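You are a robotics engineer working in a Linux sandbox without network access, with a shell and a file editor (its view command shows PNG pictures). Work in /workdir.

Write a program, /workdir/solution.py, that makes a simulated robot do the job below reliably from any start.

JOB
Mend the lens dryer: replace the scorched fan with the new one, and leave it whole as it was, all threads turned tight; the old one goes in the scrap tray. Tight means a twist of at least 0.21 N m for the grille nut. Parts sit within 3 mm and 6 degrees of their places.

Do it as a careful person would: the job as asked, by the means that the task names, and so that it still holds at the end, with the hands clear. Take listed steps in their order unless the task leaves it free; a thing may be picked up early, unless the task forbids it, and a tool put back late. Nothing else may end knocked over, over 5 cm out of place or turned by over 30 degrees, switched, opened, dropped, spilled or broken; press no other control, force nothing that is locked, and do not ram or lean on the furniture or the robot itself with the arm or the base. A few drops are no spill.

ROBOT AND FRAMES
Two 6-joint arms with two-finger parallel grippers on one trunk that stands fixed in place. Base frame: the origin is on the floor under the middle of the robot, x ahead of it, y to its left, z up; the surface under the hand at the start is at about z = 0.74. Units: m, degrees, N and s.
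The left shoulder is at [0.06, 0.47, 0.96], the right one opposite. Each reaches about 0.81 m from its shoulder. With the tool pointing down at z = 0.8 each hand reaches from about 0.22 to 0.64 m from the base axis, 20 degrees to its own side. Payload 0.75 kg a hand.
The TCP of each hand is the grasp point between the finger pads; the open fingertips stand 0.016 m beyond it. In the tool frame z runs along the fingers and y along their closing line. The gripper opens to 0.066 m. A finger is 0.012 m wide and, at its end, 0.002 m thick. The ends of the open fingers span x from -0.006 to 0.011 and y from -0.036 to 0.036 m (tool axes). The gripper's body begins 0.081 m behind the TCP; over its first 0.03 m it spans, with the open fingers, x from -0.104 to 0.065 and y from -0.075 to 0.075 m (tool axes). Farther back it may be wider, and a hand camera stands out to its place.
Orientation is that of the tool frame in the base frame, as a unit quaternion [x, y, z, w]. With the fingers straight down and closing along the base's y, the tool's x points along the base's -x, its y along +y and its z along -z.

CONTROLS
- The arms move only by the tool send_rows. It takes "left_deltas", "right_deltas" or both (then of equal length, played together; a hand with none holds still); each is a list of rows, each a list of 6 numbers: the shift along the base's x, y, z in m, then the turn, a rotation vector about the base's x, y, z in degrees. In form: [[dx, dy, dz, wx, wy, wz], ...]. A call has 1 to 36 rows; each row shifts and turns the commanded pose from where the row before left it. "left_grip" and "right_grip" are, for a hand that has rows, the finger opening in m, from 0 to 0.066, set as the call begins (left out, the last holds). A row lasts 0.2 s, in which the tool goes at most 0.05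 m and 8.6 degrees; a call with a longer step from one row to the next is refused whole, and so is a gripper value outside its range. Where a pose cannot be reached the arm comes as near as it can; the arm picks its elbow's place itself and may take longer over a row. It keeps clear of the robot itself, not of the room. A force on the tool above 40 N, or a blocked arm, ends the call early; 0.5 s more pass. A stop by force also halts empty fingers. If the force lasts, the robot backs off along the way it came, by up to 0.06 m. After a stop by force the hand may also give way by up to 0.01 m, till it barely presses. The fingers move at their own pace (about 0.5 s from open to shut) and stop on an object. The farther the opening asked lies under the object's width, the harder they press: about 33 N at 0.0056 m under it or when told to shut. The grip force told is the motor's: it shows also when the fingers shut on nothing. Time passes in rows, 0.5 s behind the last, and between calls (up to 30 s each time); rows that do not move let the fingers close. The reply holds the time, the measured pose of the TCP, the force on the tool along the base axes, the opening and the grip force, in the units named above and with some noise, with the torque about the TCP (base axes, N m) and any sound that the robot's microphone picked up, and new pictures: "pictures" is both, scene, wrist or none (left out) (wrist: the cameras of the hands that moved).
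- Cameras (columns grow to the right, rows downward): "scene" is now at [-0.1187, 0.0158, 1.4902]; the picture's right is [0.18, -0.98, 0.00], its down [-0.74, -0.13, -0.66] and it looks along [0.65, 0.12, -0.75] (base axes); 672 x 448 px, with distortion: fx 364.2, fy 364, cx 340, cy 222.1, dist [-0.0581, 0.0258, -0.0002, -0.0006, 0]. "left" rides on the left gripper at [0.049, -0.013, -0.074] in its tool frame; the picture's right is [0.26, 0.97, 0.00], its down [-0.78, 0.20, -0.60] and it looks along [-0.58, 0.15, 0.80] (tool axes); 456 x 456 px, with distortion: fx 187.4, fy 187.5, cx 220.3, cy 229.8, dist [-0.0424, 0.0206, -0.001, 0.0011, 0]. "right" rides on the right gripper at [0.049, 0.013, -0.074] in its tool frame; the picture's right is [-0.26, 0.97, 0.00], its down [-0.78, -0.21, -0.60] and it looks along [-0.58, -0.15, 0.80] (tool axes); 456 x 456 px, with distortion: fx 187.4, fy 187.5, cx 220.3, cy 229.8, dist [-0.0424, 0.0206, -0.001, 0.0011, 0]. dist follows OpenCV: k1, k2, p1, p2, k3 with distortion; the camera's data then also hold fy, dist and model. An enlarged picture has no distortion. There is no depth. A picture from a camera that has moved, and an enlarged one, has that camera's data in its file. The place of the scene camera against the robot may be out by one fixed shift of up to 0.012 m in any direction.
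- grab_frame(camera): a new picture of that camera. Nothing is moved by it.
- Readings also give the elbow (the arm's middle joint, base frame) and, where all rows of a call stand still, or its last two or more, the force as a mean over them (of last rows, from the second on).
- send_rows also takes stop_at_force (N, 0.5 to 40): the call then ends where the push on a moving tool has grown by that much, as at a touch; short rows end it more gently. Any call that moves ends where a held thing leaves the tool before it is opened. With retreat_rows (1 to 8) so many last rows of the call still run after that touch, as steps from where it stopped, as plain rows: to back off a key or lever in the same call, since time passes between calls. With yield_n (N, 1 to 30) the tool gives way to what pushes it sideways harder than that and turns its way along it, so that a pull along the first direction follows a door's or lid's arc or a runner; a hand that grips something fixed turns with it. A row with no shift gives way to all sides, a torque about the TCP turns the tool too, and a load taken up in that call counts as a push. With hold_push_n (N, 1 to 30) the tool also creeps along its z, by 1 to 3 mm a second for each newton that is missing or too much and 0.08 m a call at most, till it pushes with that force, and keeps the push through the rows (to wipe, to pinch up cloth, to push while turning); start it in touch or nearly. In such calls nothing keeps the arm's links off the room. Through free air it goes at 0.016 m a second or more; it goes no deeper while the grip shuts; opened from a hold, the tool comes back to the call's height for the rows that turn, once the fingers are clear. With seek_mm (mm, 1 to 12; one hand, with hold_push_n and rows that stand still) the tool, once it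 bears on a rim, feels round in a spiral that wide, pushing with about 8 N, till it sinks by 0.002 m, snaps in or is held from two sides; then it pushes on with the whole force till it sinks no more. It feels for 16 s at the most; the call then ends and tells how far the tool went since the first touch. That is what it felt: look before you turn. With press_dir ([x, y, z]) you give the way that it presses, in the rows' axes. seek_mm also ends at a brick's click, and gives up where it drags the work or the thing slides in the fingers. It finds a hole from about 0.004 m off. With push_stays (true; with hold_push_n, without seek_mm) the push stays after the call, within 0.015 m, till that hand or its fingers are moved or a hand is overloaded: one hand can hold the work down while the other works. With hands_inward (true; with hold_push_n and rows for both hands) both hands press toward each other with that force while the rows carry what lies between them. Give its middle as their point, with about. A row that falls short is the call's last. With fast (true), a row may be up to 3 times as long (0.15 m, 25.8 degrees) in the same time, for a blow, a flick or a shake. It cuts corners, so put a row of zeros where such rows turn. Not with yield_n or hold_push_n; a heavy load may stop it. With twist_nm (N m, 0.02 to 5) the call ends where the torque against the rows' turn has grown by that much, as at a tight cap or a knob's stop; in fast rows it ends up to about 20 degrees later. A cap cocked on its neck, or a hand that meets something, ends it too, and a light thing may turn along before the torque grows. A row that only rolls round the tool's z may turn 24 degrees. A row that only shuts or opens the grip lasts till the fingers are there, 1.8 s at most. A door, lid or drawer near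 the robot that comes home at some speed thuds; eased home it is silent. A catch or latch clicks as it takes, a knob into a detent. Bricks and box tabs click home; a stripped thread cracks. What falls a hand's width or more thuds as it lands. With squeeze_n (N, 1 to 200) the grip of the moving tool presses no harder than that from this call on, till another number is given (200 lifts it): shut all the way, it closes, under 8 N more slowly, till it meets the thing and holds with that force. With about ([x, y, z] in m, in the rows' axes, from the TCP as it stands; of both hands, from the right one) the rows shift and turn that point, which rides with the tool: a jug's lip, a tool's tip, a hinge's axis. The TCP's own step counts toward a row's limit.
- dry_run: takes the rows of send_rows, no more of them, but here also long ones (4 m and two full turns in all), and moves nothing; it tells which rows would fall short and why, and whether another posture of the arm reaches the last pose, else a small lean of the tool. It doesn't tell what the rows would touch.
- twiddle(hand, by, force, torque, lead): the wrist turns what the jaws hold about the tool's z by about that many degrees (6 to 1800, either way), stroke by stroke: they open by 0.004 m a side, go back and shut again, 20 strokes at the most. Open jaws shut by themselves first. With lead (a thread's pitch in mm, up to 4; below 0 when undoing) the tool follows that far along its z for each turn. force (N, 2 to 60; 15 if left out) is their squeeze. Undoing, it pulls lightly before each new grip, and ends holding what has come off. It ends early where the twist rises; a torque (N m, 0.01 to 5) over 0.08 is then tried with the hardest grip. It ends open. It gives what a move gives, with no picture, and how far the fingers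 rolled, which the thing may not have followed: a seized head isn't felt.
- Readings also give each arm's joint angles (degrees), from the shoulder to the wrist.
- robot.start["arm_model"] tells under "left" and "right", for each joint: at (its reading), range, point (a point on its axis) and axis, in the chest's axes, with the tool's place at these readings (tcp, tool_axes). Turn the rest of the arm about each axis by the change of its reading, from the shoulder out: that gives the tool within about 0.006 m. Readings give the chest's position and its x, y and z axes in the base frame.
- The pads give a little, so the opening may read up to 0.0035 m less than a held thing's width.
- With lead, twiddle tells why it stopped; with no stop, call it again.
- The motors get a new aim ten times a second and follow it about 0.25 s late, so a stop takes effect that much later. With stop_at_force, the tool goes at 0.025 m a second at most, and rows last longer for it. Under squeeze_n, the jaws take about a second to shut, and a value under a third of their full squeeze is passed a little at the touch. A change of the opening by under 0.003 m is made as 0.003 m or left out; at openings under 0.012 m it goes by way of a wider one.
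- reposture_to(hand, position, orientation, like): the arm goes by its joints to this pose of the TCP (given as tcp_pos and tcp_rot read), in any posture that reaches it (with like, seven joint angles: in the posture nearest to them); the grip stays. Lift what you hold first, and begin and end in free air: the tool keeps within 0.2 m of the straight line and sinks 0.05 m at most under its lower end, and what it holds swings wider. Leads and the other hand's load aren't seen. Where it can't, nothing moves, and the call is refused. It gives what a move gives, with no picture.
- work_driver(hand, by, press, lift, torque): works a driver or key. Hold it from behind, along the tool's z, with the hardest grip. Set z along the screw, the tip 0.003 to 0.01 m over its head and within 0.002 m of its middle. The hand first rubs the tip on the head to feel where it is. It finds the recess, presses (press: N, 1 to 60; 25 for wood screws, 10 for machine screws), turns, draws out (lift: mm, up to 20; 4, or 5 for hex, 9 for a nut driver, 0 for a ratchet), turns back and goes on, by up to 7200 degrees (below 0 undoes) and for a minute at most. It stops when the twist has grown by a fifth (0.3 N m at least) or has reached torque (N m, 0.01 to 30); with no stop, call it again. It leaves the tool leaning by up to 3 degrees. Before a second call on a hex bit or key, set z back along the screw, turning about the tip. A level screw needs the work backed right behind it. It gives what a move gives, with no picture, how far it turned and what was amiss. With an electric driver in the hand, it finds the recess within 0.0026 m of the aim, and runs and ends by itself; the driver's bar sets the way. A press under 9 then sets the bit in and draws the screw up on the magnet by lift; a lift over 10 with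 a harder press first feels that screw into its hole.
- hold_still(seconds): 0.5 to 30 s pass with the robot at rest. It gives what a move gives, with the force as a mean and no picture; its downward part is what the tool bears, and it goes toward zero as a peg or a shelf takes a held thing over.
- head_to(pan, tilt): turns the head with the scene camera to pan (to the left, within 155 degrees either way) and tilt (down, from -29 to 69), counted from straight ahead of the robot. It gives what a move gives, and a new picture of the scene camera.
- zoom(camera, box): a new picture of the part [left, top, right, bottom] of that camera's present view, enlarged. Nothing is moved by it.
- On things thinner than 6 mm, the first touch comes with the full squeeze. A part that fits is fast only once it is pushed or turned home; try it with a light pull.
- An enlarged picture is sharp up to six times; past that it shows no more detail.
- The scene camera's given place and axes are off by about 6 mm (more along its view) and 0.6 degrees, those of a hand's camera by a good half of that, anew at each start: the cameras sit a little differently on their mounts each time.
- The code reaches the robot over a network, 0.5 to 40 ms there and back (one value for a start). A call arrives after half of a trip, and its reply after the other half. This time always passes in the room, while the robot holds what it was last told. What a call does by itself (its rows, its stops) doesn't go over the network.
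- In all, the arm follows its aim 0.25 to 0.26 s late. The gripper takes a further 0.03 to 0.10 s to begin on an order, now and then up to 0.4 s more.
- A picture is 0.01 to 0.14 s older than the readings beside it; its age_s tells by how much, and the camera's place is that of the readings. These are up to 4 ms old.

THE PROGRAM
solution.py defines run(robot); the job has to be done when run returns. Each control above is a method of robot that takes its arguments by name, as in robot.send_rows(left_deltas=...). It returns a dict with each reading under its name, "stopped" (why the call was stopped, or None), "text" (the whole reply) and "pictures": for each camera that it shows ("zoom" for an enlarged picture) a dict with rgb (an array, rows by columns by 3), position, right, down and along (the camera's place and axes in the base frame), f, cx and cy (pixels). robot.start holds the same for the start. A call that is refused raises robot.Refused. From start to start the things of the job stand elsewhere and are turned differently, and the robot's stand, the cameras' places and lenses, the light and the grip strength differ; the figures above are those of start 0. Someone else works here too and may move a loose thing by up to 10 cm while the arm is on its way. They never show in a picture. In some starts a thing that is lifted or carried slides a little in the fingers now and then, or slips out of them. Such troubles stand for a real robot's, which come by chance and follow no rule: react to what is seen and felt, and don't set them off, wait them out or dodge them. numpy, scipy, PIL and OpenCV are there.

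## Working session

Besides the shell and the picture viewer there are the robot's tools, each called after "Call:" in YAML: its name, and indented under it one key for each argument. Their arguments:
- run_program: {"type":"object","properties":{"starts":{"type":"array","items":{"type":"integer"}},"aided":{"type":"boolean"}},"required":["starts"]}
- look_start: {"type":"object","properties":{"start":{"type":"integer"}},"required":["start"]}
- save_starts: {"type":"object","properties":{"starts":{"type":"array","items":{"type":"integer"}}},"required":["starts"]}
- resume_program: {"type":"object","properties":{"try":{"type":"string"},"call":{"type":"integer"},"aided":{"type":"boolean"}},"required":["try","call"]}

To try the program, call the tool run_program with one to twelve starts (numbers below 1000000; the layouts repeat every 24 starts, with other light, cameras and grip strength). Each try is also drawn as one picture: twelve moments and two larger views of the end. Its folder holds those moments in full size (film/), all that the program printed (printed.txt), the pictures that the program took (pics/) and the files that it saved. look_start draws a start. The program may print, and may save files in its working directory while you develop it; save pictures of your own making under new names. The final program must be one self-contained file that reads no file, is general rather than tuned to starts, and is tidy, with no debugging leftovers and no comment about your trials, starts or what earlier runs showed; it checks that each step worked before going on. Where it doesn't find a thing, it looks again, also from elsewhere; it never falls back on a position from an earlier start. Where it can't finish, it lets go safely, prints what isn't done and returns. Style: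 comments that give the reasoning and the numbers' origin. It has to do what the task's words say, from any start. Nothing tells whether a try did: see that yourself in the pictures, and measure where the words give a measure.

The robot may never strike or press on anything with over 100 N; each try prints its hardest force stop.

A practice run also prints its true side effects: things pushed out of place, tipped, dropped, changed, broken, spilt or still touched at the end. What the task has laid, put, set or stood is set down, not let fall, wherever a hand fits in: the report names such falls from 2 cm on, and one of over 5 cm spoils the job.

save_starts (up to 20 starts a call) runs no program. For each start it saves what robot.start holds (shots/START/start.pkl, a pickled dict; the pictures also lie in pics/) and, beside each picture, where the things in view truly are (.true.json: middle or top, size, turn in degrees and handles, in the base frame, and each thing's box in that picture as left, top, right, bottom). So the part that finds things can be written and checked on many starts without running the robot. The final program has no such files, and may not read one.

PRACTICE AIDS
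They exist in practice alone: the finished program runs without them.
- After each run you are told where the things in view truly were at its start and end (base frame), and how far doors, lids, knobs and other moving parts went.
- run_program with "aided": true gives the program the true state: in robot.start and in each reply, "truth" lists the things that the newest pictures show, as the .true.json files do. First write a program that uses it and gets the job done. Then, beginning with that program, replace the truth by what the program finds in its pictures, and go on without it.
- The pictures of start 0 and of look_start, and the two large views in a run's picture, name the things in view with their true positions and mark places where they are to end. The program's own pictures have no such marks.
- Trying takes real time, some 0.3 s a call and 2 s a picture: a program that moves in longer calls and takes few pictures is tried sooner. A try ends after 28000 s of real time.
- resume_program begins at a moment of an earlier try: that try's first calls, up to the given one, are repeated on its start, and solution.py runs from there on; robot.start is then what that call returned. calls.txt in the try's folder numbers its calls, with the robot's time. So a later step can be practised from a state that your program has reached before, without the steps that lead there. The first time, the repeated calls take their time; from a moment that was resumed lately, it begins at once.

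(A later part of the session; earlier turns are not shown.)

```bash
cd /workdir/dev; sed -n 1,430p job.py
```

```text
STUD_TIP, STUD_SHOULDER, SHAFT_TIP = 111 * MM, 98 * MM, 60 * MM
LOOK_LEVEL, TRAVEL_LEVEL = TABLE + 155 * MM, TABLE + 200 * MM
PAD = np.array([1, 0, 12]) * MM
STROKE, PITCH, THREAD = 324 * DEG, 1 * MM, 6 * MM
TIGHT, TIGHTEN_TO = 0.27, 0.33
LEAN = 37 * DEG
TRUNK = 0.15
ASIDES = np.array([[0, 0, 0], [0, 0, 0], [1, 0, 0], [-1, 0, 0], [0, 1, 0], [0, -1, 0]])


def hand_points(opening):
    """Points on the outside of the hand, in the tool frame."""
    finger = np.array([[x, y, z] for z, y, xs in ((16, 3, (-6, 11)), (-20, 18, (-15, 0, 16)), (-48, 35, (-26, 0, 20, 34)),
                                                  (-48, 60, (20, 34))) for x in xs]) * MM + [0, opening / 2, 0]
    body = [[x, y, -81] for x in np.linspace(-104, 65, 12) for y in np.linspace(-75, 75, 11) if x > -45 or abs(y) < 35]
    cameras = [[x, y, z] for x, z in ((35, -62), (50, -62), (68, -62), (80, -95), (-130, -120)) for y in (-30, -15, 0, 15, 30)]
    wrist = [[x, y, z] for z in range(-110, -240, -25) for x in (-45, -15, 15, 45) for y in (-45, -15, 15, 45)]
    return np.vstack([finger, finger * [1, -1, 1], np.array(body + cameras + wrist) * MM])


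class Thing:
    """Something that stands on the table. Its frame lies in the middle of its foot."""
    round, fitted, askew = False, False, False

    def __init__(self, name, solids):
        self.name, self.solids, self.pose, self.last = name, solids, None, np.eye(4)
        self.middle = UP * max(solid.z1 for solid in solids) / 2
        self.outline = np.vstack([shape.outline()[0][::6] for shape in solids[0].shapes]) @ np.eye(2, 3)

    def upright(self, pose):
        """The pose, set level on the table about the thing's middle."""
        return frame([*apply(pose, self.middle)[:2], TABLE], yaw=heading_of(pose[:3, 0]))

    def lying(self, R):
        """The thing's pose when it is turned so and rests on a level surface, over that surface's origin."""
        return frame(UP * ((self.outline @ R[2]).max() + abs(self.middle @ R[2])) - R @ self.middle, R)

    def put(self, pose):
        """Note a new pose. Every thing looks the same after a half turn; its ends keep their names."""
        self.pose = self.last = pose @ frame(yaw=np.pi * (pose[:3, 0] @ self.last[:3, 0] < 0))


class Part(Thing):
    """A thing with a seat on the base. While it is fitted, it lies on its studs or shaft, lift above that seat."""
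    holes, first_lift, play, leans, lost = np.zeros((1, 3)), 0.0, 3.5 * MM, [0], False

    def __init__(self, name, solids, x, z, fitted=True):
        super().__init__(name, solids)
        self.seat, self.fitted, self.lift = frame([x * MM, 0, z * MM]), fitted, 0.0
        self.entry = self.tip - z * MM

    def on_base(self):
        return raised(self.seat, self.lift)

    def lose(self, pose):
        """Note that the part has to be looked for, beginning at this pose."""
        self.lost, self.fitted, self.askew, self.pose, self.last = True, False, True, None, pose

    def turn_out(self, pose):
        """Note where the lost part was found. If that is nearly flat on the table, or on edge, it is just so."""
        slant = np.pi - lean_of(pose)
        rest = np.round(slant / (90 * DEG)) * 90 * DEG
        R = turn(unit(np.cross(UP, pose[:3, 2])) * (rest - slant)) @ pose[:3, :3]
        place = frame(self.upright(pose)[:3, 3]) @ self.lying(R)
        rests = np.abs(apply(place - pose, self.outline)).max() < 10 * MM
        self.lost, self.askew = False, rest > 0 or not rests
        self.put(place if rests else pose)

    def grasps(self, leans):
        """Poses of the tool in the part's frame, leant by so many degrees about the fingers' closing line."""
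        return [place @ frame(R=tool_down(0) @ turn([0, -lean * DEG, 0])) @ frame(-PAD)
                for lean in leans for place in self.pad_places(lean * DEG)]


class Nut(Part):
    round, tip, width, opening, first_lift = True, STUD_TIP, 27 * MM, 50 * MM, THREAD
    snug, twist = False, 0.0
    tilts = [[0, 90]]

    def pad_places(self, lean):
        return [frame(UP * (8.5 + 3.5 * np.cos(lean)) * MM)]


class Fan(Part):
    round, tip, width, opening, leans = True, SHAFT_TIP, 16 * MM, 36 * MM, range(0, 31, 5)
    tilts = [[0, 30]]

    def pad_places(self, lean):
        back = 7 * MM * max(np.sin(lean), 0)
        return [frame([back, 0, 21 * MM + back])]


class Plate(Part):
    tip, width, opening, play = STUD_TIP, 23 * MM, 45 * MM, 5 * MM
    holes = np.array([[-60, 0, 0], [60, 0, 0]]) * MM
    tilts = [[0, 25], [25, 0]]

    def pad_places(self, _):
        ear = frame([-55.5 * MM, 0, max(10 * MM, 2 * self.middle[2] - 12 * MM)])
        return [ear, frame(yaw=np.pi) @ ear]


class Job:
    def __init__(self, robot):
        self.robot = robot
        self.arms = [Arm(robot, side) for side in ("left", "right")]
        self.base, self.tray = Thing("dryer", BASE), Thing("scrap tray", TRAY)
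        self.old, self.new = Fan("scorched fan", OLD_FAN, 0, 41.5), Fan("new fan", NEW_FAN, 0, 41.5, fitted=False)
        self.plates = [Plate("fan shroud", SHROUD, 0, 40), Plate("heater plate", HEATER, 0, 68), Plate("top grille", GRILLE, 0, 83)]
        self.nuts = [Nut("first grille nut", NUT, -60, 98), Nut("second grille nut", NUT, 60, 98)]
        self.parts = [self.old, self.new] + self.plates + self.nuts
        self.arm, self.held, self.hold = self.arms[0], None, None
        self.scrapped, self.room, self.leeway = False, None, None
        self.home, self.tries = np.zeros(3), []

    # Where things are

    def place_of(self, thing):
        if thing is self.held:
            return self.arm.pose @ self.hold
        return self.base.pose @ thing.on_base() if thing.fitted else thing.pose

    def goal_of(self, part):
        return raised(self.tray.pose, 4 * MM) if part is self.old else self.base.pose @ part.seat

    def over_tips(self, part):
        """How far the foot of each of the part's holes lies above the tips of the studs or the shaft."""
        return apply(inv(self.base.pose) @ self.place_of(part), part.holes)[:, 2] - part.tip

    def bodies(self, without=(), seen_from=np.eye(4)):
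        things = [thing for thing in [self.base, self.tray] + self.parts if thing not in without]
        return [(thing.solids, inv(seen_from) @ self.place_of(thing)) for thing in things
                if thing is self.held or (self.base if thing.fitted else thing).pose is not None]

    def match(self, thing, picture, camera, guess, doubt, lean, but=None):
        """Fit a thing, with the parts on it, that stands within about doubt of the guess."""
        group = [part for part in self.parts if thing is self.base and part.fitted and part not in (self.held, but)]
        parts = [(thing.solids, np.eye(4))] + [(part.solids, part.on_base()) for part in group]
        guess = inv(camera) @ (guess if thing.askew else thing.upright(guess))
        found = fit(picture, parts, guess, [doubt, doubt, 0.13 * lean, lean, lean, doubt / 0.1], self.bodies([thing] + group, camera),
                    1.3 * doubt * picture.f[0] / np.linalg.norm(guess[:3, 3]), thing.middle)
        if doubt <= 8 * MM or found.share < 0.3:
            return found
        guesses = [camera @ found.T @ frame(yaw=yaw * DEG) for yaw in ([0] if thing.round else [0, -7, 7])]
        return max((self.match(thing, picture, camera, guess, 8 * MM, lean, but) for guess in guesses), key=Fit.score)

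    def least_share(self, thing):
        """The share of a thing's edges that has to show. A lost part may hide much of the dryer."""
        return 0.25 if thing is self.base and any(part.lost for part in self.parts) else 0.45

    def patches(self, thing, picture, camera, height=0.0):
        """The free places at a height over the table where the thing's colour shows; best first."""
        return [point for point in blobs(picture, camera, thing.solids[0], height) if self.is_free(thing, frame(point))]

    def find(self, thing, picture, camera):
        """Look for a thing on the table in a whole picture: where it was last, then wherever its colour shows."""
        yaws = [0] if thing.round else np.arange(0, 180, 22.5) * DEG
        best = None
        for guesses in [[thing.last]] + [[frame(point, yaw=yaw) for yaw in yaws] for point in self.patches(thing, picture, camera)[:5]]:
            for guess in guesses:
                found = self.match(thing, picture, camera, guess, 30 * MM, 2.5 * DEG)
                if (found.share > self.least_share(thing) + 0.15 and found.count > 50 and self.is_free(thing, camera @ found.T)
                        and (best is None or found.score() > best.score())):
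                    best = found
            if best is not None and best.share > 0.8:
                break
        note('find', thing.name, best and (int(best.count), round(float(best.share), 2), (camera @ best.T - thing.last)[:2, 3] / MM))
        if best is not None:
            thing.put(thing.upright(camera @ best.T))
        return best is not None

    def is_free(self, thing, pose):
        """Whether the thing can be there: its middle lies not in the leaflet with its pictures, nor in another thing."""
        middle = apply(pose, thing.middle)
        for solids, T in self.bodies([thing, self.held]):
            local = apply(inv(T), [middle])
            twin = solids is thing.solids and solids[0].shapes[0].distance(local) < 8 * MM
            if twin or any(solid.distance(local) < 0 for solid in solids):
                return False
        return self.leeway is None or lookup(self.leeway, middle) > 10 * MM

    def look_down(self, point, roll=0.0):
        """Bring the nearer hand's camera high over a point, or as near to that as the arm goes."""
        arm = min(self.arms, key=lambda arm: np.linalg.norm(point - arm.shoulder))
        self.take_turn(arm)
        R = tool_down(arm.facing(point) + roll)
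        offset = (point + 15 * MM * R[:, 0] - arm.shoulder)[:2]
        offset = unit(offset) * np.clip(np.linalg.norm(offset), 0.2, 0.62)
        arm.travel(frame([*(arm.shoulder[:2] + offset), TRAVEL_LEVEL], R), TRAVEL_LEVEL, grip=66 * MM)
        return arm

    def glance(self, pan=0, tilt=52):
        """A picture of the head's camera, and that camera's pose."""
        data = self.robot.head_to(pan=pan, tilt=tilt)["pictures"]["scene"]
        picture = Picture(data, white_point(data["rgb"]))
        return picture, picture.told

    def views(self):
        """Pictures of the table from ever more places: from the head first, then from the hands above it."""
        for pan, tilt in (0, 52), (30, 60), (-30, 60):
            for arm in self.arms:
                self.park(arm)
            yield self.glance(pan, tilt)
        for y in [] if self.held else [0.3, 0.1, -0.1, -0.3]:
            yield self.look_down(np.array([0.45, y, TABLE])).shot()

    def loose(self):
        """The things that stand on the table and are still needed, but for the dryer."""
        parts = [part for part in self.parts if not (part.fitted or part.askew or part is self.held)]
        return [part for part in parts if part is not self.old] if self.scrapped else [self.tray] + parts

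    def survey(self):
        """Find all that should stand on the table. A part that does not show is left to a closer search."""
        missing, before = [self.base] + self.loose(), self.base.last
        for thing in missing:
            thing.pose = None
        for picture, camera in self.views():
            missing = [thing for thing in missing if not self.find(thing, picture, camera)]
            if self.room is None:
                self.room, self.leeway = map_table(picture, camera, self.bodies())
            if not missing:
                break
        jump = (self.base.last - before)[:3, 3]
        if np.linalg.norm(jump) > 25 * MM:
            self.home = self.home + jump
        for thing in missing:
            if thing not in self.parts:
                raise Trouble(f"the {thing.name} is nowhere to be seen")
            thing.lose(thing.last)

    def locate(self, part):
        """Search for a lost part: on its seat, where it was last, on the dryer, then wherever its colour shows."""
        seat = self.base.pose @ part.on_base()
        choice = self.choose(part, seat)
        if choice and np.linalg.norm((part.last - seat)[:2, 3]) < 40 * MM:
            self.hover(choice[0], self.tool_for(choice[0], part, choice[1], seat), None, grip=part.opening)
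            if self.is_seated(part):
                part.lost, part.fitted, part.askew = False, True, False
                return
        patches = (point for view in self.views() for point in self.patches(part, *view)[:3])
        searched = []
        for point in itertools.chain([part.last[:3, 3], self.base.pose[:3, 3]], patches):
            if lookup(self.room, point) > -0.1 and all(np.linalg.norm((point - other)[:2]) > 40 * MM for other in searched):
                searched.append(point)
                if self.inspect(part, point):
                    return
        raise Trouble(f"the {part.name} is nowhere to be seen")

    def candidates(self, part, point, picture, camera):
        """Fits of a part that lies at any height and slant near a point; best first."""
        yaws = np.arange(0, 360, 22.5) * DEG
        turns = [turn(UP * yaw) for yaw in yaws[:1 if part.round else 8]]
        turns += [turn(UP * yaw) @ turn(np.r_[tilt, 0] * DEG) for tilt in part.tilts for yaw in yaws]
        fits = []
        for height, lean in (0, 1.5 * DEG), (35 * MM, 12 * DEG), (90 * MM, 12 * DEG):
            places = [place for place in self.patches(part, picture, camera, height) if np.linalg.norm((place - point)[:2]) < 0.12]
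            for place in places[:2] + [np.r_[point[:2], TABLE + height]]:
                fits += [self.match(part, picture, camera, frame(place) @ part.lying(R), 25 * MM, lean) for R in turns]
        fits = [found for found in fits if found.share > 0.45 and self.is_free(part, camera @ found.T)]
        return sorted(fits, key=Fit.score, reverse=True)

    def confirm(self, part, fits, first_camera, picture, camera):
        """The pose, out of the fits from one side, that an enlarged picture from another side bears out; or None."""
        slack = np.diag(np.repeat([5 * MM, 3 * DEG], 3) ** 2)
        pairs = [(first, fit(picture, [(part.solids, np.eye(4))], inv(camera) @ first_camera @ first.T, first.cov + slack,
                             self.bodies([part], camera), 25, part.middle)) for first in fits]
        first, second = max(pairs, key=lambda pair: sum(found.score() * found.share for found in pair))
        note('   confirm', len(fits), '%.2f/%d %.2f/%d' % (first.share, first.count, second.share, second.count))
        if second.share < 0.45 or second.count < 40:
            return None
        if part in self.nuts and is_flipped(picture, second.T):
            return camera @ second.T @ frame(UP * 18.5 * MM, turn([np.pi, 0, 0]))
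        return camera @ second.T

    def inspect(self, part, point):
        """Look for a lost part near a point, from two sides, since one outline leaves a slant's sense open."""
        picture, camera = self.look_down(point, -60 * DEG).shot()
        fits = self.candidates(part, point, picture, camera)
        if not fits:
            return False
        point = apply(camera @ fits[0].T, part.middle)
        pose = self.confirm(part, fits, camera, *self.look_down(point, 60 * DEG).shot(point))
        if pose is None:
            return False
        part.turn_out(pose)
        note('  ', tag(), 'located', part.name, apply(pose, part.middle) / MM, 'axis', pose[:3, 2] * 100, part.askew, truth_of(part.name, point))
        return True

    def see(self, thing, doubt=8 * MM, but=None):
        """Measure a thing under the hand, and the part in the hand."""
        picture, camera = self.arm.shot()
        if self.held:
            self.see_held(picture, camera)
        lean = 4 if not self.arm.calibrated else 2 if thing.askew else 0.4 if thing is self.base else 1
        fits = []
        for aside in ASIDES[1:] * 0.7 * doubt:
            fits.append(self.match(thing, picture, camera, frame(aside) @ thing.pose, doubt, lean * DEG, but))
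            if fits[-1].share > 0.7:
                break
        found = max(fits, key=Fit.score)
        note_see(self, thing, found, camera)
        if found.share < self.least_share(thing):
            if thing in self.parts:
                thing.lose(thing.pose)
            raise Trouble(f"the {thing.name} is not where it was")
        thing.put(camera @ found.T)
        return picture, camera

    def see_held(self, picture, camera):
        arm, part, fits = self.arm, self.held, []
        for slip, swing, radius in (2 * MM, 2 * DEG, 12), (6 * MM, 10 * DEG, 30):
            fits.append(fit(picture, [(part.solids, np.eye(4))], inv(arm.mount) @ self.hold, [slip] * 3 + [swing] * 3,
                            self.bodies([part], camera), radius, apply(inv(self.hold), PAD)))
            if fits[-1].share > 0.7:
                break
        found = fits[-1] if fits[-1].share > fits[0].share + 0.15 else fits[0]
        note_held(self, found)
        if found.share < 0.4:
            raise Trouble(f"the {part.name} does not lie in the fingers as it should")
        self.hold = arm.mount @ found.T

    def is_seated(self, part):
        """Whether the part lies on its studs or shaft, no higher than at the lift that it should have."""
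        picture, camera = self.see(self.base, but=part)
        seat, cant = self.base.pose @ part.on_base(), 3 * DEG if part in self.plates else 0.2 * DEG
        found = fit(picture, [(part.solids, np.eye(4))], inv(camera) @ seat,
                    [0.5 * MM, 0.5 * MM, 5 * MM, 0.2 * DEG, cant, 0.2 * DEG], self.bodies([part], camera))
        offset = inv(seat) @ camera @ found.T
        note('      lift %.2f cant %.1f (%.2f)' % (offset[2, 3] / MM, offset[0, 2] / DEG, found.share), offset[:2, 3] / MM, part.name)
        return found.share > 0.4 and np.linalg.norm(offset[:2, 3]) < 3 * MM and apply(offset, part.holes)[:, 2].max() < part.play

    # Choosing arms, grasps and places

    def clearance(self, points, without):
        gap = (lookup(self.leeway, points) + 0.35 * (points[:, 2] - TABLE)).min()
        for solids, T in self.bodies(without):
            local = apply(inv(T), points)
            for solid in solids:
                low = local[local[:, 2] < solid.z1 + gap]
                if len(low):
                    gap = min(gap, solid.distance(low).min())
        return gap

    def approach(self, arm, part, grasp, place):
        """The cost and the tool's pose of the best way to hold the part so at that place."""
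        on_base = place[2, 3] > TABLE + 20 * MM
        rise = max(on_base * (TABLE + part.tip - place[2, 3] + 5 * MM), 10 * MM)
        best = np.inf, None
        for yaw in np.arange(0, 360, 15) * DEG if part.round else [0]:
            tool = place @ frame(yaw=yaw) @ grasp
            roll, lean = arm.polar(tool)[3], lean_of(tool)
            stretch = arm.stretch(raised(tool, rise)) + (0 if on_base else 10 * MM)
            cost = np.exp(stretch / (15 * MM)) + lean / (15 * DEG) + (roll / (150 * DEG)) ** 2
            if (stretch < (0 if on_base else 25 * MM) and arm.bend(tool) > 19 * DEG and lean < LEAN + 3 * DEG
                    and abs(roll) + lean < 170 * DEG and cost < best[0]):
                points = apply(tool, hand_points(part.opening))
                gap = self.clearance(points, [part])
                cost += 3 * np.exp(-gap / (10 * MM))
                if gap > 0 and points[:, 2].min() > TABLE - 2 * MM and points[:, 0].min() > TRUNK and cost < best[0]:
                    best = cost, tool
        return best

    def tool_for(self, arm, part, grasp, place):
        tool = self.approach(arm, part, grasp, place)[1]
        if tool is None:
            raise Trouble(f"the {arm.side} hand cannot hold the {part.name} at {place[:2, 3].round(2)}")
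        return tool

    def choose(self, part, *places, leans=None):
        """The arm and grasp that suit all the places best, or None."""
        options = [(sum(self.approach(arm, part, grasp, place)[0] for place in places), arm, grasp)
                   for arm in self.arms for grasp in part.grasps(leans or part.leans)]
        cost, arm, grasp = min(options, key=lambda option: option[0])
        return (arm, grasp) if np.isfinite(cost) else None

    def free_spot(self, part, R, users):
        """The pose, turned so, on the bare table near the dryer where each (arm, grasp) of the users can hold the part."""
        cells = CELLS[::5, ::5].reshape(-1, 3)
        rims = cells[:, None] + np.vstack([part.outline, part.outline / 2]) @ R.T
        room = lookup(self.room, rims).min(1) + 10 * MM
        for solids, T in self.bodies([part]):
            for shape in solids[0].shapes:
                room = np.minimum(room, shape.distance(apply(inv(T), rims.reshape(-1, 3))).reshape(len(cells), -1).min(1))
        remote = (np.linalg.norm(cells[:, :2] - self.base.pose[:2, 3], axis=1) + 5 * np.maximum(45 * MM - room, 0)) / (40 * MM)
        best = np.inf, None
        for k in np.argsort(remote):
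            if room[k] > 20 * MM and remote[k] < best[0]:
                place = frame(cells[k]) @ part.lying(R)
                cost = remote[k] + sum(self.approach(arm, part, grasp, place)[0] for arm, grasp in users)
                if cost < best[0]:
                    best = cost, place
        if best[1] is None:
            raise Trouble(f"there is no room to lay the {part.name} down")
        return best[1]

    # Handling

    def park(self, arm):
        if not arm.parked:
            arm.travel(frame([0.3, arm.shoulder[1], 1.0], tool_down(0)), TRAVEL_LEVEL)
            arm.parked = True

    def take_turn(self, arm):
        """Only one arm at a time is over the table."""
        if arm is not self.arm:
            self.park(self.arm)
        self.arm, arm.parked = arm, False

    def hover(self, arm, tool, thing, **options):
        """Bring the hand over a tool pose, above all that stands there, and look at the thing."""
        self.take_turn(arm)
        near = np.linalg.norm((tool - arm.pose)[:2, 3]) < 0.13
        arm.travel(raised(tool, LOOK_LEVEL - tool[2, 3]), LOOK_LEVEL if near else TRAVEL_LEVEL, **options)
        if thing:
            self.see(thing, 25 * MM)

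    def register(self, arm):
        """A first look at the dryer ties this arm's readings to the places that the head has seen."""
        if not arm.calibrated:
            place = self.base.upright(self.base.pose)
            R = tool_down(arm.facing(place[:3, 3]))
            self.hover(arm, frame(place[:3, 3] + 30 * MM * R[:, 0], R), self.base)
            arm.calibrate(place @ inv(self.base.pose) @ arm.pose)
            note('   offsets', arm.offsets / DEG, arm.shift / MM)
            self.base.put(place)

    def grip(self, part, tool):
        arm = self.arm
```

```bash
cd /workdir/dev; sed -n 431,837p job.py
```

```text
        if not (arm.settle(tool, PAD, 1.2 * MM) or arm.settle(raised(tool, 3.5 * MM), PAD, 1.2 * MM)):
            raise Trouble(f"the fingers met something on their way to the {part.name}")
        arm.relax()
        arm.nudge(grip=0)
        if abs(arm.width - part.width) > 3.5 * MM:
            part.lose(self.place_of(part))
            raise Trouble(f"the fingers did not close on the {part.name}")
        arm.least_width = part.width - 4 * MM

    def take(self, part):
        self.hold, self.held = inv(self.arm.pose) @ self.place_of(part), part
        show(self.arm, 'gripped')
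        part.fitted, part.lift = self.place_of(part)[2, 3] > TABLE + 25 * MM, part.first_lift
        if part.fitted:
            self.draw_off(part)
        part.fitted, part.askew, part.pose = False, False, None

    def let_go(self, part):
        self.arm.nudge(grip=part.opening)
        self.held = None

    def come_down(self, part, thing, goal):
        """Lower the open fingers round the part; the goal is worked out anew after each look."""
        arm = self.arm
        for height in 22 * MM, 0:
            if np.linalg.norm((goal() - arm.pose)[:2, 3]) > 8 * MM:
                arm.move(raised(goal(), arm.pose[2, 3] - goal()[2, 3]))
            arm.move(raised(goal(), height), 0.1 if height else 0.03)
            if height:
                self.see(thing)

    def pick(self, part, arm, grasp):
        thing = self.base if part.fitted else part
        tool = self.tool_for(arm, part, grasp, self.place_of(part))
        grasp = inv(self.place_of(part)) @ tool
        self.hover(arm, tool, None if part.askew else thing, grip=part.opening)
        self.come_down(part, thing, lambda: self.place_of(part) @ grasp)
        self.grip(part, self.place_of(part) @ grasp)
        self.take(part)

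    def level(self, part):
        """A part that cants jams on its studs: swing it level about the hole that is farthest from the hand."""
        place, tool = self.place_of(part), self.arm.pose
        pivot = max(apply(place, part.holes), key=lambda hole: np.linalg.norm(hole - tool[:3, 3]))
        self.arm.move(frame(pivot, turn(np.cross(place[:3, 2], UP))) @ frame(-pivot) @ tool, 0.02)

    def draw_off(self, part):
        """Lift the held part off its studs or shaft, and see that the dryer has not come up with it."""
        arm = self.arm
        clear = lambda: self.over_tips(part).max()
        for _ in range(1 if part in self.nuts else 4):
            for _ in range(12):
                if clear() > 3 * MM or arm.force[2] < -CAUGHT:
                    break
                arm.slide(min(5 * MM - clear(), 12 * MM))
                show(arm, 'draw')
            if arm.force[2] < -CAUGHT:
                arm.unload(-1)
            self.see(self.base)
            note_rel(self, 'drawn')
            if clear() > -1 * MM:
                return
            self.level(part)
        raise Trouble(f"the {part.name} does not come off")

    def touch_down(self, travel):
        """Sink till something bears the held part: the force rises, or the hand falls behind its aim."""
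        arm = self.arm
        start, free = arm.pose[2, 3], min(arm.force[2], 4)
        for sunk in np.arange(0, travel, 3 * MM):
            if arm.force[2] > max(free + 4, 7) or arm.pose[2, 3] > start - sunk + 5 * MM:
                return
            arm.slide(-3 * MM)
            show(arm, 'sink')
        raise Trouble(f"nothing bears the {self.held.name}")

    def lay(self, part, place, thing=None):
        """Set the held part down at a place on the table, or in a thing that stands there."""
        arm = self.arm
        tool = self.tool_for(arm, part, inv(self.hold), place)
        place = tool @ self.hold
        offset = inv(thing.pose) @ place if thing else None
        self.hover(arm, tool, thing)
        if thing:
            place = thing.pose @ offset
        else:
            self.see_held(*arm.shot())
        tool = place @ inv(self.hold)
        too_high = lambda height: arm.pose[2, 3] > tool[2, 3] + height
        arm.move(raised(tool, 20 * MM))
        if not too_high(35 * MM):
            arm.move(raised(tool, 9 * MM), 0.03)
            self.touch_down(35 * MM)
        note('      laid at %.1f' % ((arm.pose[2, 3] - tool[2, 3]) / MM))
        if too_high(10 * MM):
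            raise Trouble(f"something is in the way where the {part.name} was to lie")
        part.pose = part.last = self.place_of(part)
        self.let_go(part)
        arm.move(raised(arm.pose, 45 * MM))
        if place[2, 2] > np.cos(5 * DEG):
            self.see(part)
        else:
            part.lose(part.pose)

    def enter(self, part, seat):
        """Get the tips of the studs or the shaft into the held part's holes."""
        arm = self.arm
        over_tips = lambda: self.over_tips(part).mean()
        goal = lambda height: self.base.pose @ frame(aside + UP * (part.tip - seat[2, 3] + height)) @ seat @ inv(self.hold)
        for aside in ASIDES * 1.5 * MM:
            for height, speed in (12 * MM, 0.06), (4 * MM, 0.02):
                arm.move(goal(height), speed)
                self.see(self.base)
            point = apply(self.hold, part.holes.mean(0))
            arm.settle(goal(3 * MM), point, 0.9 * MM)
            note_rel(self, 'aligned')
            for _ in range(6):
                if over_tips() < -1 * MM:
                    break
                arm.steer(goal(over_tips()), point, 1.5 * MM)
                note_rel(self, 'sink')
            arm.slide(-6 * MM)
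            self.see_held(*arm.shot())
            note_rel(self, 'entered')
            if self.over_tips(part).max() < -3.5 * MM:
                return
            arm.unload()
        raise Trouble(f"the {part.name} does not go on")

    def slide_down(self, part, level):
        """Lower the held part along its studs or shaft till its foot is at a level over the table, or it catches."""
        for _ in range(12):
            way = part.tip + self.over_tips(part).mean() - level
            if way < 2 * MM or self.arm.force[2] > CAUGHT:
                break
            self.arm.slide(-min(way, 12 * MM))
            note_rel(self, 'down')

    def thread(self, part):
        """Lower the held part over its studs or shaft till its seat, or a nut's thread, bears it."""
        arm = self.arm
        tool = self.tool_for(arm, part, inv(self.hold), self.goal_of(part))
        seat = frame(part.seat[:3, 3], yaw=heading_of((inv(self.base.pose) @ tool @ self.hold)[:3, 0]))
        self.hover(arm, tool, self.base)
        self.enter(part, seat)
        part.fitted = True
        snag, rest = STUD_SHOULDER if part in self.plates else None, seat[2, 3] + part.first_lift
        for _ in range(5):
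            if snag:
                self.slide_down(part, snag - 5 * MM)
                arm.wiggle(PAD)
                note_rel(self, 'wiggled')
            self.slide_down(part, rest + 2.5 * MM)
            self.see_held(*arm.shot())
            snag = part.tip + self.over_tips(part).max()
            if snag < rest + 8 * MM:
                return self.touch_down(20 * MM)
            note_rel(self, 'SNAG')
            arm.unload()
            self.level(part)
        self.draw_off(part)
        part.fitted = False
        raise Trouble(f"the {part.name} catches on its way down")

    # Nuts

    def stroke_start(self, arm, nut, roll):
        """The tool's pose round a fitted nut, with the wrist rolled so far from its middle."""
        place = apply(self.base.pose @ nut.seat, UP * nut.lift)
        return frame(place, yaw=arm.facing(place) + roll) @ nut.grasps([0])[0]

    def shortfall(self, nut, shift=0.0):
        """By how much the better arm fails to reach over the nut's stud, were the dryer shifted lengthwise."""
        tool = self.base.pose @ frame([shift + nut.seat[0, 3], 0, nut.tip + 5 * MM]) @ nut.grasps([0])[0]
        return min(arm.stretch(tool) for arm in self.arms)

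    def reach_round(self, nut, roll):
        choice = self.choose(nut, self.place_of(nut))
        if choice is None:
            raise Trouble(f"no hand gets at the {nut.name}")
        arm = choice[0]
        self.hover(arm, self.stroke_start(arm, nut, roll), self.base, grip=nut.opening)
        self.come_down(nut, self.base, lambda: self.stroke_start(arm, nut, roll))
        return arm

    def grip_for_stroke(self, nut, roll, origin):
        """Look and grip. A nut that sits off the roll's axis cranks the dryer along, so the grip goes part of that way back."""
        self.see(self.base)
        back = (origin - self.place_of(nut))[:3, 3] * [0.25, 0.25, 0]
        self.grip(nut, frame(unit(back) * min(np.linalg.norm(back), 1.8 * MM)) @ self.stroke_start(self.arm, nut, roll))

    def unscrew(self, nut):
        arm, rise = self.reach_round(nut, -STROKE / 2), PITCH * STROKE / (2 * np.pi)
        nut.snug, nut.twist, nut.lift = False, 0.0, min(nut.lift, THREAD - rise)
        origin = self.place_of(nut)
        while True:
            self.grip_for_stroke(nut, -STROKE / 2, origin)
            if nut.lift > THREAD:
                arm.roll(STROKE / 2)
                return self.take(nut)
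            arm.roll(STROKE, rise)
            show(arm, 'turned')
            nut.lift += rise
            self.let_go(nut)
            arm.roll(-STROKE, step=20 * DEG)

    def screw_down(self, nut):
        arm, rise = self.reach_round(nut, STROKE / 2), PITCH * STROKE / (2 * np.pi)
        origin = self.place_of(nut)
        for _ in range(10):
            self.grip_for_stroke(nut, STROKE / 2, origin)
            stopped = arm.roll(-STROKE, -rise, twist_nm=0.12)
            show(arm, 'turned')
            self.let_go(nut)
            if stopped:
                arm.move(raised(arm.pose, LOOK_LEVEL - arm.pose[2, 3]))
                arm.anchor()
                nut.lift = 0.0
                nut.snug = self.is_seated(nut)
                break
            nut.lift = max(nut.lift - rise, rise)
            arm.roll(STROKE, step=20 * DEG)
        if not nut.snug:
            nut.lift = THREAD / 2
            raise Trouble(f"the {nut.name} does not run down to the grille")

    def tighten(self, nut):
        arm, idle, twists = self.reach_round(nut, 80 * DEG), [], []
        for _ in range(4):
            arm.roll(-5 * DEG)
            idle.append(arm.twist)
        self.see(self.base)
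        self.grip(nut, self.stroke_start(arm, nut, 60 * DEG))
        for _ in range(50):
            arm.roll(-2.5 * DEG)
            twists.append(arm.twist - np.mean(idle))
            nut.twist = max(nut.twist, sum(twists[-2:]) / 2)
            if nut.twist > TIGHTEN_TO or sum(twist > 0.2 for twist in twists[-9:]) == 9:
                break
        note('   twists', np.round(idle, 2).tolist(), np.round(twists, 2).tolist(), truth_of(nut.name, arm.pose[:3, 3]), truth_of('dryer'))
        self.let_go(nut)
        if nut.twist < TIGHT:
            nut.snug = False
            raise Trouble(f"the {nut.name} takes a twist of only {nut.twist:.2f} N m")

    def draw_dryer(self, shift):
        """Slide the dryer lengthwise by its nearer nut; that way it neither tips nor twists the nut."""
        nut = min((nut for nut in self.nuts if nut.fitted), key=self.shortfall)
        arm = self.reach_round(nut, 0)
        self.grip(nut, self.stroke_start(arm, nut, 0))
        way = frame(self.base.pose[:3, 0] * (shift + np.sign(shift) * 4 * MM))
        arm.move(way @ arm.pose, 0.02)
        show(arm, 'drawn')
        self.let_go(nut)
        self.base.put(way @ self.base.pose)
        self.hover(arm, arm.pose, self.base)

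    def bring_in_reach(self, nut):
        for shift in sorted(np.arange(-90, 91, 5) * MM, key=abs):
            if abs(shift) > 12 * MM and self.shortfall(nut, shift) < -12 * MM and any(other.fitted for other in self.nuts):
                return self.draw_dryer(shift)
        raise Trouble(f"the {nut.name}'s stud is out of reach")

    def way_home(self):
        return apply(inv(self.base.pose), self.home)[0]

    def put_back(self, _):
        self.draw_dryer(self.way_home())

    # The steps of the job

    def put_down(self, part):
        """Lay the held part on the table: upright if the hand can lean so far, and where it can be fetched from."""
        arm, grasp = self.arm, inv(self.hold)
        view = self.glance()
        for thing in self.loose():
            self.find(thing, *view)
        users, tilt = [(arm, grasp)], lean_of(grasp) - LEAN
        R = turn(UP * heading_of(self.place_of(part)[:3, 0]))
        if tilt > 0:
            R = turn(UP * arm.facing(self.base.pose[:3, 3])) @ turn([tilt, 0, 0])
        elif self.approach(arm, part, grasp, self.goal_of(part))[1] is None:
            users += filter(None, [self.choose(part, self.goal_of(part))])
        place, room = self.free_spot(part, R, users), self.room
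        self.room = np.minimum(room, np.linalg.norm(CELLS - place[:3, 3], axis=-1) - 20 * MM)
        self.lay(part, place)
        self.room = room

    def pick_up(self, part):
        """Take a part however it lies, from as near to its top side as a hand gets; laying it down then turns it up."""
        for lean in 0, 15, 35, 70, 80, 90, 100, 110, 143, 160, 180:
            if choice := self.choose(part, self.place_of(part), leans={lean, -lean}):
                return self.pick(part, *choice)
        raise Trouble(f"no hand gets at the {part.name}")

    def bring(self, part):
        """Take a part to its goal. If no one hand reaches both places, it is only picked up, to be handed on by the table."""
        choice = self.choose(part, self.place_of(part), self.goal_of(part))
        if choice is None:
            return self.pick_up(part)
        self.pick(part, *choice)
        if part is self.old:
            self.lay(part, self.goal_of(part), self.tray)
            self.scrapped = True
            return
        self.thread(part)
        self.let_go(part)
        self.arm.slide(20 * MM, 0.05)
        self.hover(self.arm, self.arm.pose, None)
        if not self.is_seated(part):
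            part.lose(self.place_of(part))
            raise Trouble(f"the {part.name} has not gone down to its place")

    def next_step(self):
        if self.held:
            return self.put_down, self.held
        for part in sorted(self.parts, key=lambda part: part.lost):
            if part.askew:
                return self.locate if part.lost else self.pick_up, part
        near, far = sorted(self.nuts, key=self.shortfall)
        if self.old.fitted:
            for part in [far, near] + self.plates[::-1]:
                if part.fitted and part in self.nuts:
                    return self.unscrew if self.shortfall(part) < 0 else self.bring_in_reach, part
                if part.fitted:
                    return self.pick_up, part
        if not self.scrapped:
            return self.bring, self.old
        for part in [self.new] + self.plates:
            if not part.fitted:
                return self.bring, part
        for nut in sorted([near, far], key=lambda nut: not nut.fitted):
            if not nut.snug:
                if self.shortfall(nut) > 0:
                    return self.bring_in_reach, nut
                return self.screw_down if nut.fitted else self.bring, nut
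        if far.twist < TIGHT:
            return self.tighten if self.shortfall(far) < 0 else self.bring_in_reach, far
        if abs(self.way_home()) > 18 * MM and self.shortfall(near, self.way_home()) < -5 * MM:
            return self.put_back, self.base
        if near.twist < TIGHT:
            return self.tighten, near

    def back_off(self):
        """Get the working hand free after a trouble: it keeps a loose part, and leaves one that is on the dryer."""
        arm, part = self.arm, self.held
        arm.least_width = 0.0
        arm.nudge()
        gone = part and arm.width < part.width - 4 * MM
        if gone or part and part.fitted:
            if not gone:
                self.touch_down(part.tip)
            part.lose(self.place_of(part))
            self.held = None
        if self.held:
            arm.least_width = part.width - 4 * MM
        else:
            arm.nudge(grip=min(max(arm.width, 16 * MM) + 20 * MM, 50 * MM))
        arm.move(raised(arm.pose, max(TRAVEL_LEVEL - arm.pose[2, 3], 0)))
        arm.anchor()

    def work(self):
        self.survey()
        for arm in self.arms:
            self.register(arm)
        while step := self.next_step():
            note_step(self, step)
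            self.tries.append(step[0].__name__ + step[1].name)
            if self.tries.count(self.tries[-1]) > 6:
                return
            step[0](step[1])

    def set_down_here(self):
        """The last resort for a part that is still in the hand: sink till something bears it, and only then open."""
        if self.held:
            self.touch_down(self.place_of(self.held)[2, 3] - TABLE + 20 * MM)
            self.let_go(self.held)

    def undone(self):
        """What is still missing of the job."""
        missing = [] if self.scrapped else [f"the {self.old.name} is not in the {self.tray.name}"]
        missing += [f"the {part.name} is not fitted" for part in self.parts if part is not self.old and not part.fitted]
        return missing + [f"the {nut.name} was not turned tight" for nut in self.nuts if nut.twist < TIGHT]

    def attempt(self, *steps):
        """Take the steps in turn; it tells whether they all came off."""
        try:
            for step in steps:
                step()
        except (Trouble, self.robot.Refused, np.linalg.LinAlgError) as trouble:
            note(tag(), 'TROUBLE')
            print(f"Trouble: {trouble}.")
            return False
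        return True

    def run(self):
        finished = self.attempt(self.work)
        for _ in range(11):
            finished = finished or self.attempt(self.back_off, self.work)
        if self.held or not finished:
            self.attempt(self.back_off, lambda: self.held and self.put_down(self.held))
            self.attempt(self.set_down_here)
        for arm in sorted(self.arms, key=lambda arm: arm is not self.arm):
            self.attempt(lambda: self.park(arm))
        for item in self.undone():
            print(f"Not done: {item}.")
        note(tag(), 'END t%.0f' % self.arm.reply['time'], self.next_step() is None)
```

```bash
cd /workdir/dev; cat devlib.py; cat lo.py; cat off.py; cat e28.py; cat s.sh; cat o.sh; cat ed.py
```

```text
import pickle, time, os, traceback, sys, copy
np.set_printoptions(precision=1, suppress=True, linewidth=200, floatmode='fixed')
LOG = []; SNAP = {}; JOB = []
def things_of(j): return [j.base, j.tray] + j.parts
def dumps():
    if not JOB: return None
    j = JOB[0]; T = things_of(j)
    rest = {k: v for k, v in j.__dict__.items() if k not in ('robot', 'arms', 'arm', 'held', 'base', 'tray', 'old', 'new', 'plates', 'nuts', 'parts', 'room', 'leeway')}
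    return pickle.dumps(dict(arms=[{k: v for k, v in a.__dict__.items() if k not in ('robot', 'reply', 'lens', 'play')} for a in j.arms], arm=j.arms.index(j.arm),
        held=T.index(j.held) if j.held else None, things=[{k: v for k, v in t.__dict__.items() if k not in ('solids', 'outline')} for t in T], rest=rest))
def restore(robot, d, n, start=None):
    S = pickle.load(open('/workdir/runs/%s/snap.pkl' % d, 'rb'))
    class R0: start = S['start']; Refused = Exception
    j = Job(R0); s = pickle.loads(S[n]); j.robot = robot; T = things_of(j)
    for a, x in zip(j.arms, s['arms']):
        a.__dict__.update(x); a.robot = robot
        if a.side + '_tcp_pos' in (start or robot.start): a.read(start or robot.start)
        if 'skew' in x: P = a.chain(a.q)[0]; a.calibrate(frame(P[:3, 3] + a.shift, a.skew @ P[:3, :3]))
    for t, x in zip(T, s['things']): t.__dict__.update(x)
    j.__dict__.update(s['rest']); j.arm = j.arms[s['arm']]; j.held = None if s['held'] is None else T[s['held']]
    j.room, j.leeway = S['maps']; SNAP['start'] = S['start']
    return j
def resume(robot, d, n):
    j = restore(robot, d, n); LOG.extend([('none', {}, {})] * n); JOB.append(j); return j
def note(*a): print(*a)
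def note_fit(f, edges, miss, sure): f.edges, f.miss, f.sure, f.good = edges, miss, sure, (sure > 0.3) & (np.abs(miss) < 1.5)
def tag(): return '#%d' % (len(LOG) - 1)
def truth_of(name, near=None):
    ts = [t for t in (LOG[-1][2].get('truth', []) if LOG else []) if 'centre' in t and t['name'].startswith(name.replace('first ','').replace('second ',''))]
    if near is not None: ts.sort(key=lambda t: np.linalg.norm(np.array(t['centre'])[:2] - near[:2]))
    return ' true %s y%s t%s' % (np.array(ts[0]['centre']) * 1000, ts[0].get('yaw'), ts[0].get('tilt')) if ts else ''
def note_see(j, thing, f, cam):
    T = cam @ f.T
    print('  ', tag(), 'see', thing.name, '%.2f/%d' % (f.share, f.count), (T[:3, 3] - UP * TABLE) / MM, 'y%.1f' % (heading_of(T[:3, 0]) / DEG), 'tilt', T[:2, 2] / DEG, truth_of(thing.name, T[:3, 3]))
def note_held(j, f):
    H = j.arm.mount @ f.T; p = apply(inv(j.hold), PAD)
    print('  ', tag(), 'held', j.held.name, '%.2f/%d' % (f.share, f.count), 'pad at', (apply(H, apply(inv(j.hold), PAD)) - PAD) / MM, rotvec(H[:3, :3] @ j.hold[:3, :3].T) / DEG, 'org', H[:3, 3] / MM, 'ax', H[:2, 2] / DEG)
def note_rel(j, t):
    T = inv(j.base.pose @ j.held.seat) @ j.place_of(j.held); h = j.held.holes
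    print('  ', tag(), t, ((apply(T, h) - h) / MM).ravel(), 'tilt', T[:2, 2] / DEG, 'F', j.arm.force, 'w%.1f' % (j.arm.width / MM))
def note_step(j, step): print(tag(), 'STEP', step[0].__name__, step[1].name, 't%.0f' % j.arm.reply['time'])
class Rec:
    def __init__(s, robot):
        s._r = robot; s.start = dict(robot.start); s.Refused = robot.Refused; LOG.append(('start', {}, s.start)); SNAP['start'] = s.start
    def __getattr__(s, name):
        def f(**k):
            o = getattr(s._r, name)(**k); LOG.append((name, k, o)); SNAP[len(LOG) - 1] = dumps()
            ex = [l for l in o['text'].split('\n') if l.strip() and not l.startswith(('left', 'right', 'time', 'chest', 'head', 'pictures', 'truth', 'stops so far'))]
            if ex and name not in ('zoom', 'grab_frame', 'head_to'): print('  #%d !! %s:' % (len(LOG) - 1, name), ' | '.join(ex)[:300])
            return o
        return f
def show(arm, t=''):
    T = arm.pose
    print('  ', tag(), t, arm.side[0], T[:3, 3] / MM, 'tilt', T[:2, 2] / DEG, 'az %.1f' % (heading_of(-T[:3, 0]) / DEG), 'F', arm.force, 'Tz %.2f' % arm.torque[2], 'w %.1f' % (arm.width / MM))
def main(robot):
    JOB.append(Job(robot)); JOB[0].run()
def run(robot):
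    r = Rec(robot); sys.stdout = open('out.txt', 'w', buffering=1)
    try: main(r); robot.head_to(pan=25, tilt=52)
    except Exception: print('\n'.join(l for l in traceback.format_exc().split('\n') if l.strip(' ~^'))[-500:])
    finally:
        if JOB: SNAP['maps'] = JOB[0].room, JOB[0].leeway
        pickle.dump(LOG, open('log.pkl', 'wb')); pickle.dump(SNAP, open('snap.pkl', 'wb'))
from off import *
import re,time
# lo.py RUN[:call]... : replay the searches for lost parts
ims=[]
for a in sys.argv[1:]:
    r,*ns=a.split(':'); d=glob.glob('/workdir/runs/'+r+'*')[0].split('/')[-1]; L=load(d)
    for m in re.finditer(r'#(\d+) located ([a-z ]+) (\[.*)',open('/workdir/runs/%s/out.txt'%d).read()):
        n=int(m[1])
        if ns and m[1] not in ns: continue
        k=max(k for k in range(n) if L[k][0]=='grab_frame'); j=job_at(d,k,L); part=[t for t in j.parts if t.name==m[2]][0]; p,cam=shot_at(j,L,k); t=time.time()
        fits=j.candidates(part,part.last[:3,3],p,cam); j2=job_at(d,n,L); a=j2.arm; p2=Picture(L[n][2]['pictures']['zoom'],a.white); hide_fingers(p2,a.mount,a.width)
        pose=j.confirm(part,fits,cam,p2,a.pose@a.mount) if fits else None
        if pose is None: print(d,n,'none'); continue
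        part.turn_out(pose); print(d[9:],n,m[2],apply(pose,part.middle)/MM,pose[:3,2]*100,part.askew,'%.0fs'%(time.time()-t),'was',' '.join(m[3].split()))
import glob,sys
exec(compile(''.join(open('/workdir/dev/%s.py'%f).read() for f in ('vis','arm','table','job','devlib')),'/workdir/solution.py','exec'))
from dbg import *
def job_at(d,n,L):
    st={}
    for k in range(n+1): st.update(L[k][2])
    class Rb: start=st; Refused=Exception
    return restore(Rb,d,n)
def shot_at(j,L,n):
    a=j.arm; p=Picture(L[n][2]['pictures'][a.side],a.white); hide_fingers(p,a.mount,a.width); return p,a.pose@a.mount
def note(*a): pass
from off import *
d='038_start110'; L=load(d); j=job_at(d,137,L); nut=j.nuts[0]; print(nut.pose*[1,1,1,1000], j.base.pose[:2,3]*1000)
for arm in j.arms:
  for lean in (0,15,35,70,90,143):
    for g in nut.grasps([lean,-lean]):
      for yaw in np.arange(0,360,15)*DEG:
        tool=nut.pose@frame(yaw=yaw)@g
        if lean_of(tool)<40*DEG:
            pts=apply(tool,hand_points(nut.opening))
            print(arm.side,lean,'lean %.0f roll %.0f stretch %.0f bend %.0f gap %.1f z %.1f x %.0f'%(lean_of(tool)/DEG,arm.polar(tool)[3]/DEG,arm.stretch(tool)/MM,arm.bend(tool)/DEG,j.clearance(pts,[nut])/MM,(pts[:,2].min()-TABLE)/MM,pts[:,0].min()/MM))
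  break
#!/bin/bash
# s.sh RUN : one line of steps, and the troubles of each try
for d in /workdir/runs/$1*; do echo "== $(basename $d) $(grep -c STEP $d/out.txt) steps, $(grep -c entered $d/out.txt) entries; $(grep -E 'END' $d/out.txt)"; grep -E -A1 'TROUBLE' $d/out.txt | grep -v '^--' | paste - - | sed 's/TROUBLE\tTrouble://' | cut -c1-130; grep -A12 -E 'Traceback|File "' $d/out.txt | tail -4 | cut -c1-200; done
#!/bin/bash
# o.sh RUN from to : the printed lines between two call numbers
awk -v a=$2 -v b=$3 '{ if (match($0,/#[0-9]+/)) n=substr($0,RSTART+1,RLENGTH-1)+0; if (n>=a && n<=b) print }' /workdir/runs/$1*/out.txt | tr -s ' ' | sed 's/\[ /[/g' | cut -c1-${4:-135}
def edit(path,*pairs):
    s=open(path).read()
    for a,b in zip(pairs[::2],pairs[1::2]):
        assert s.count(a)==1,(s.count(a),a)
        s=s.replace(a,b)
    open(path,'w').write(s)
def swap(path,first,upto,text):
    s=open(path).read(); a=s.index(first); b=s.index(upto,a+1) if upto else len(s)
    open(path,'w').write(s[:a]+text+s[b:])
```

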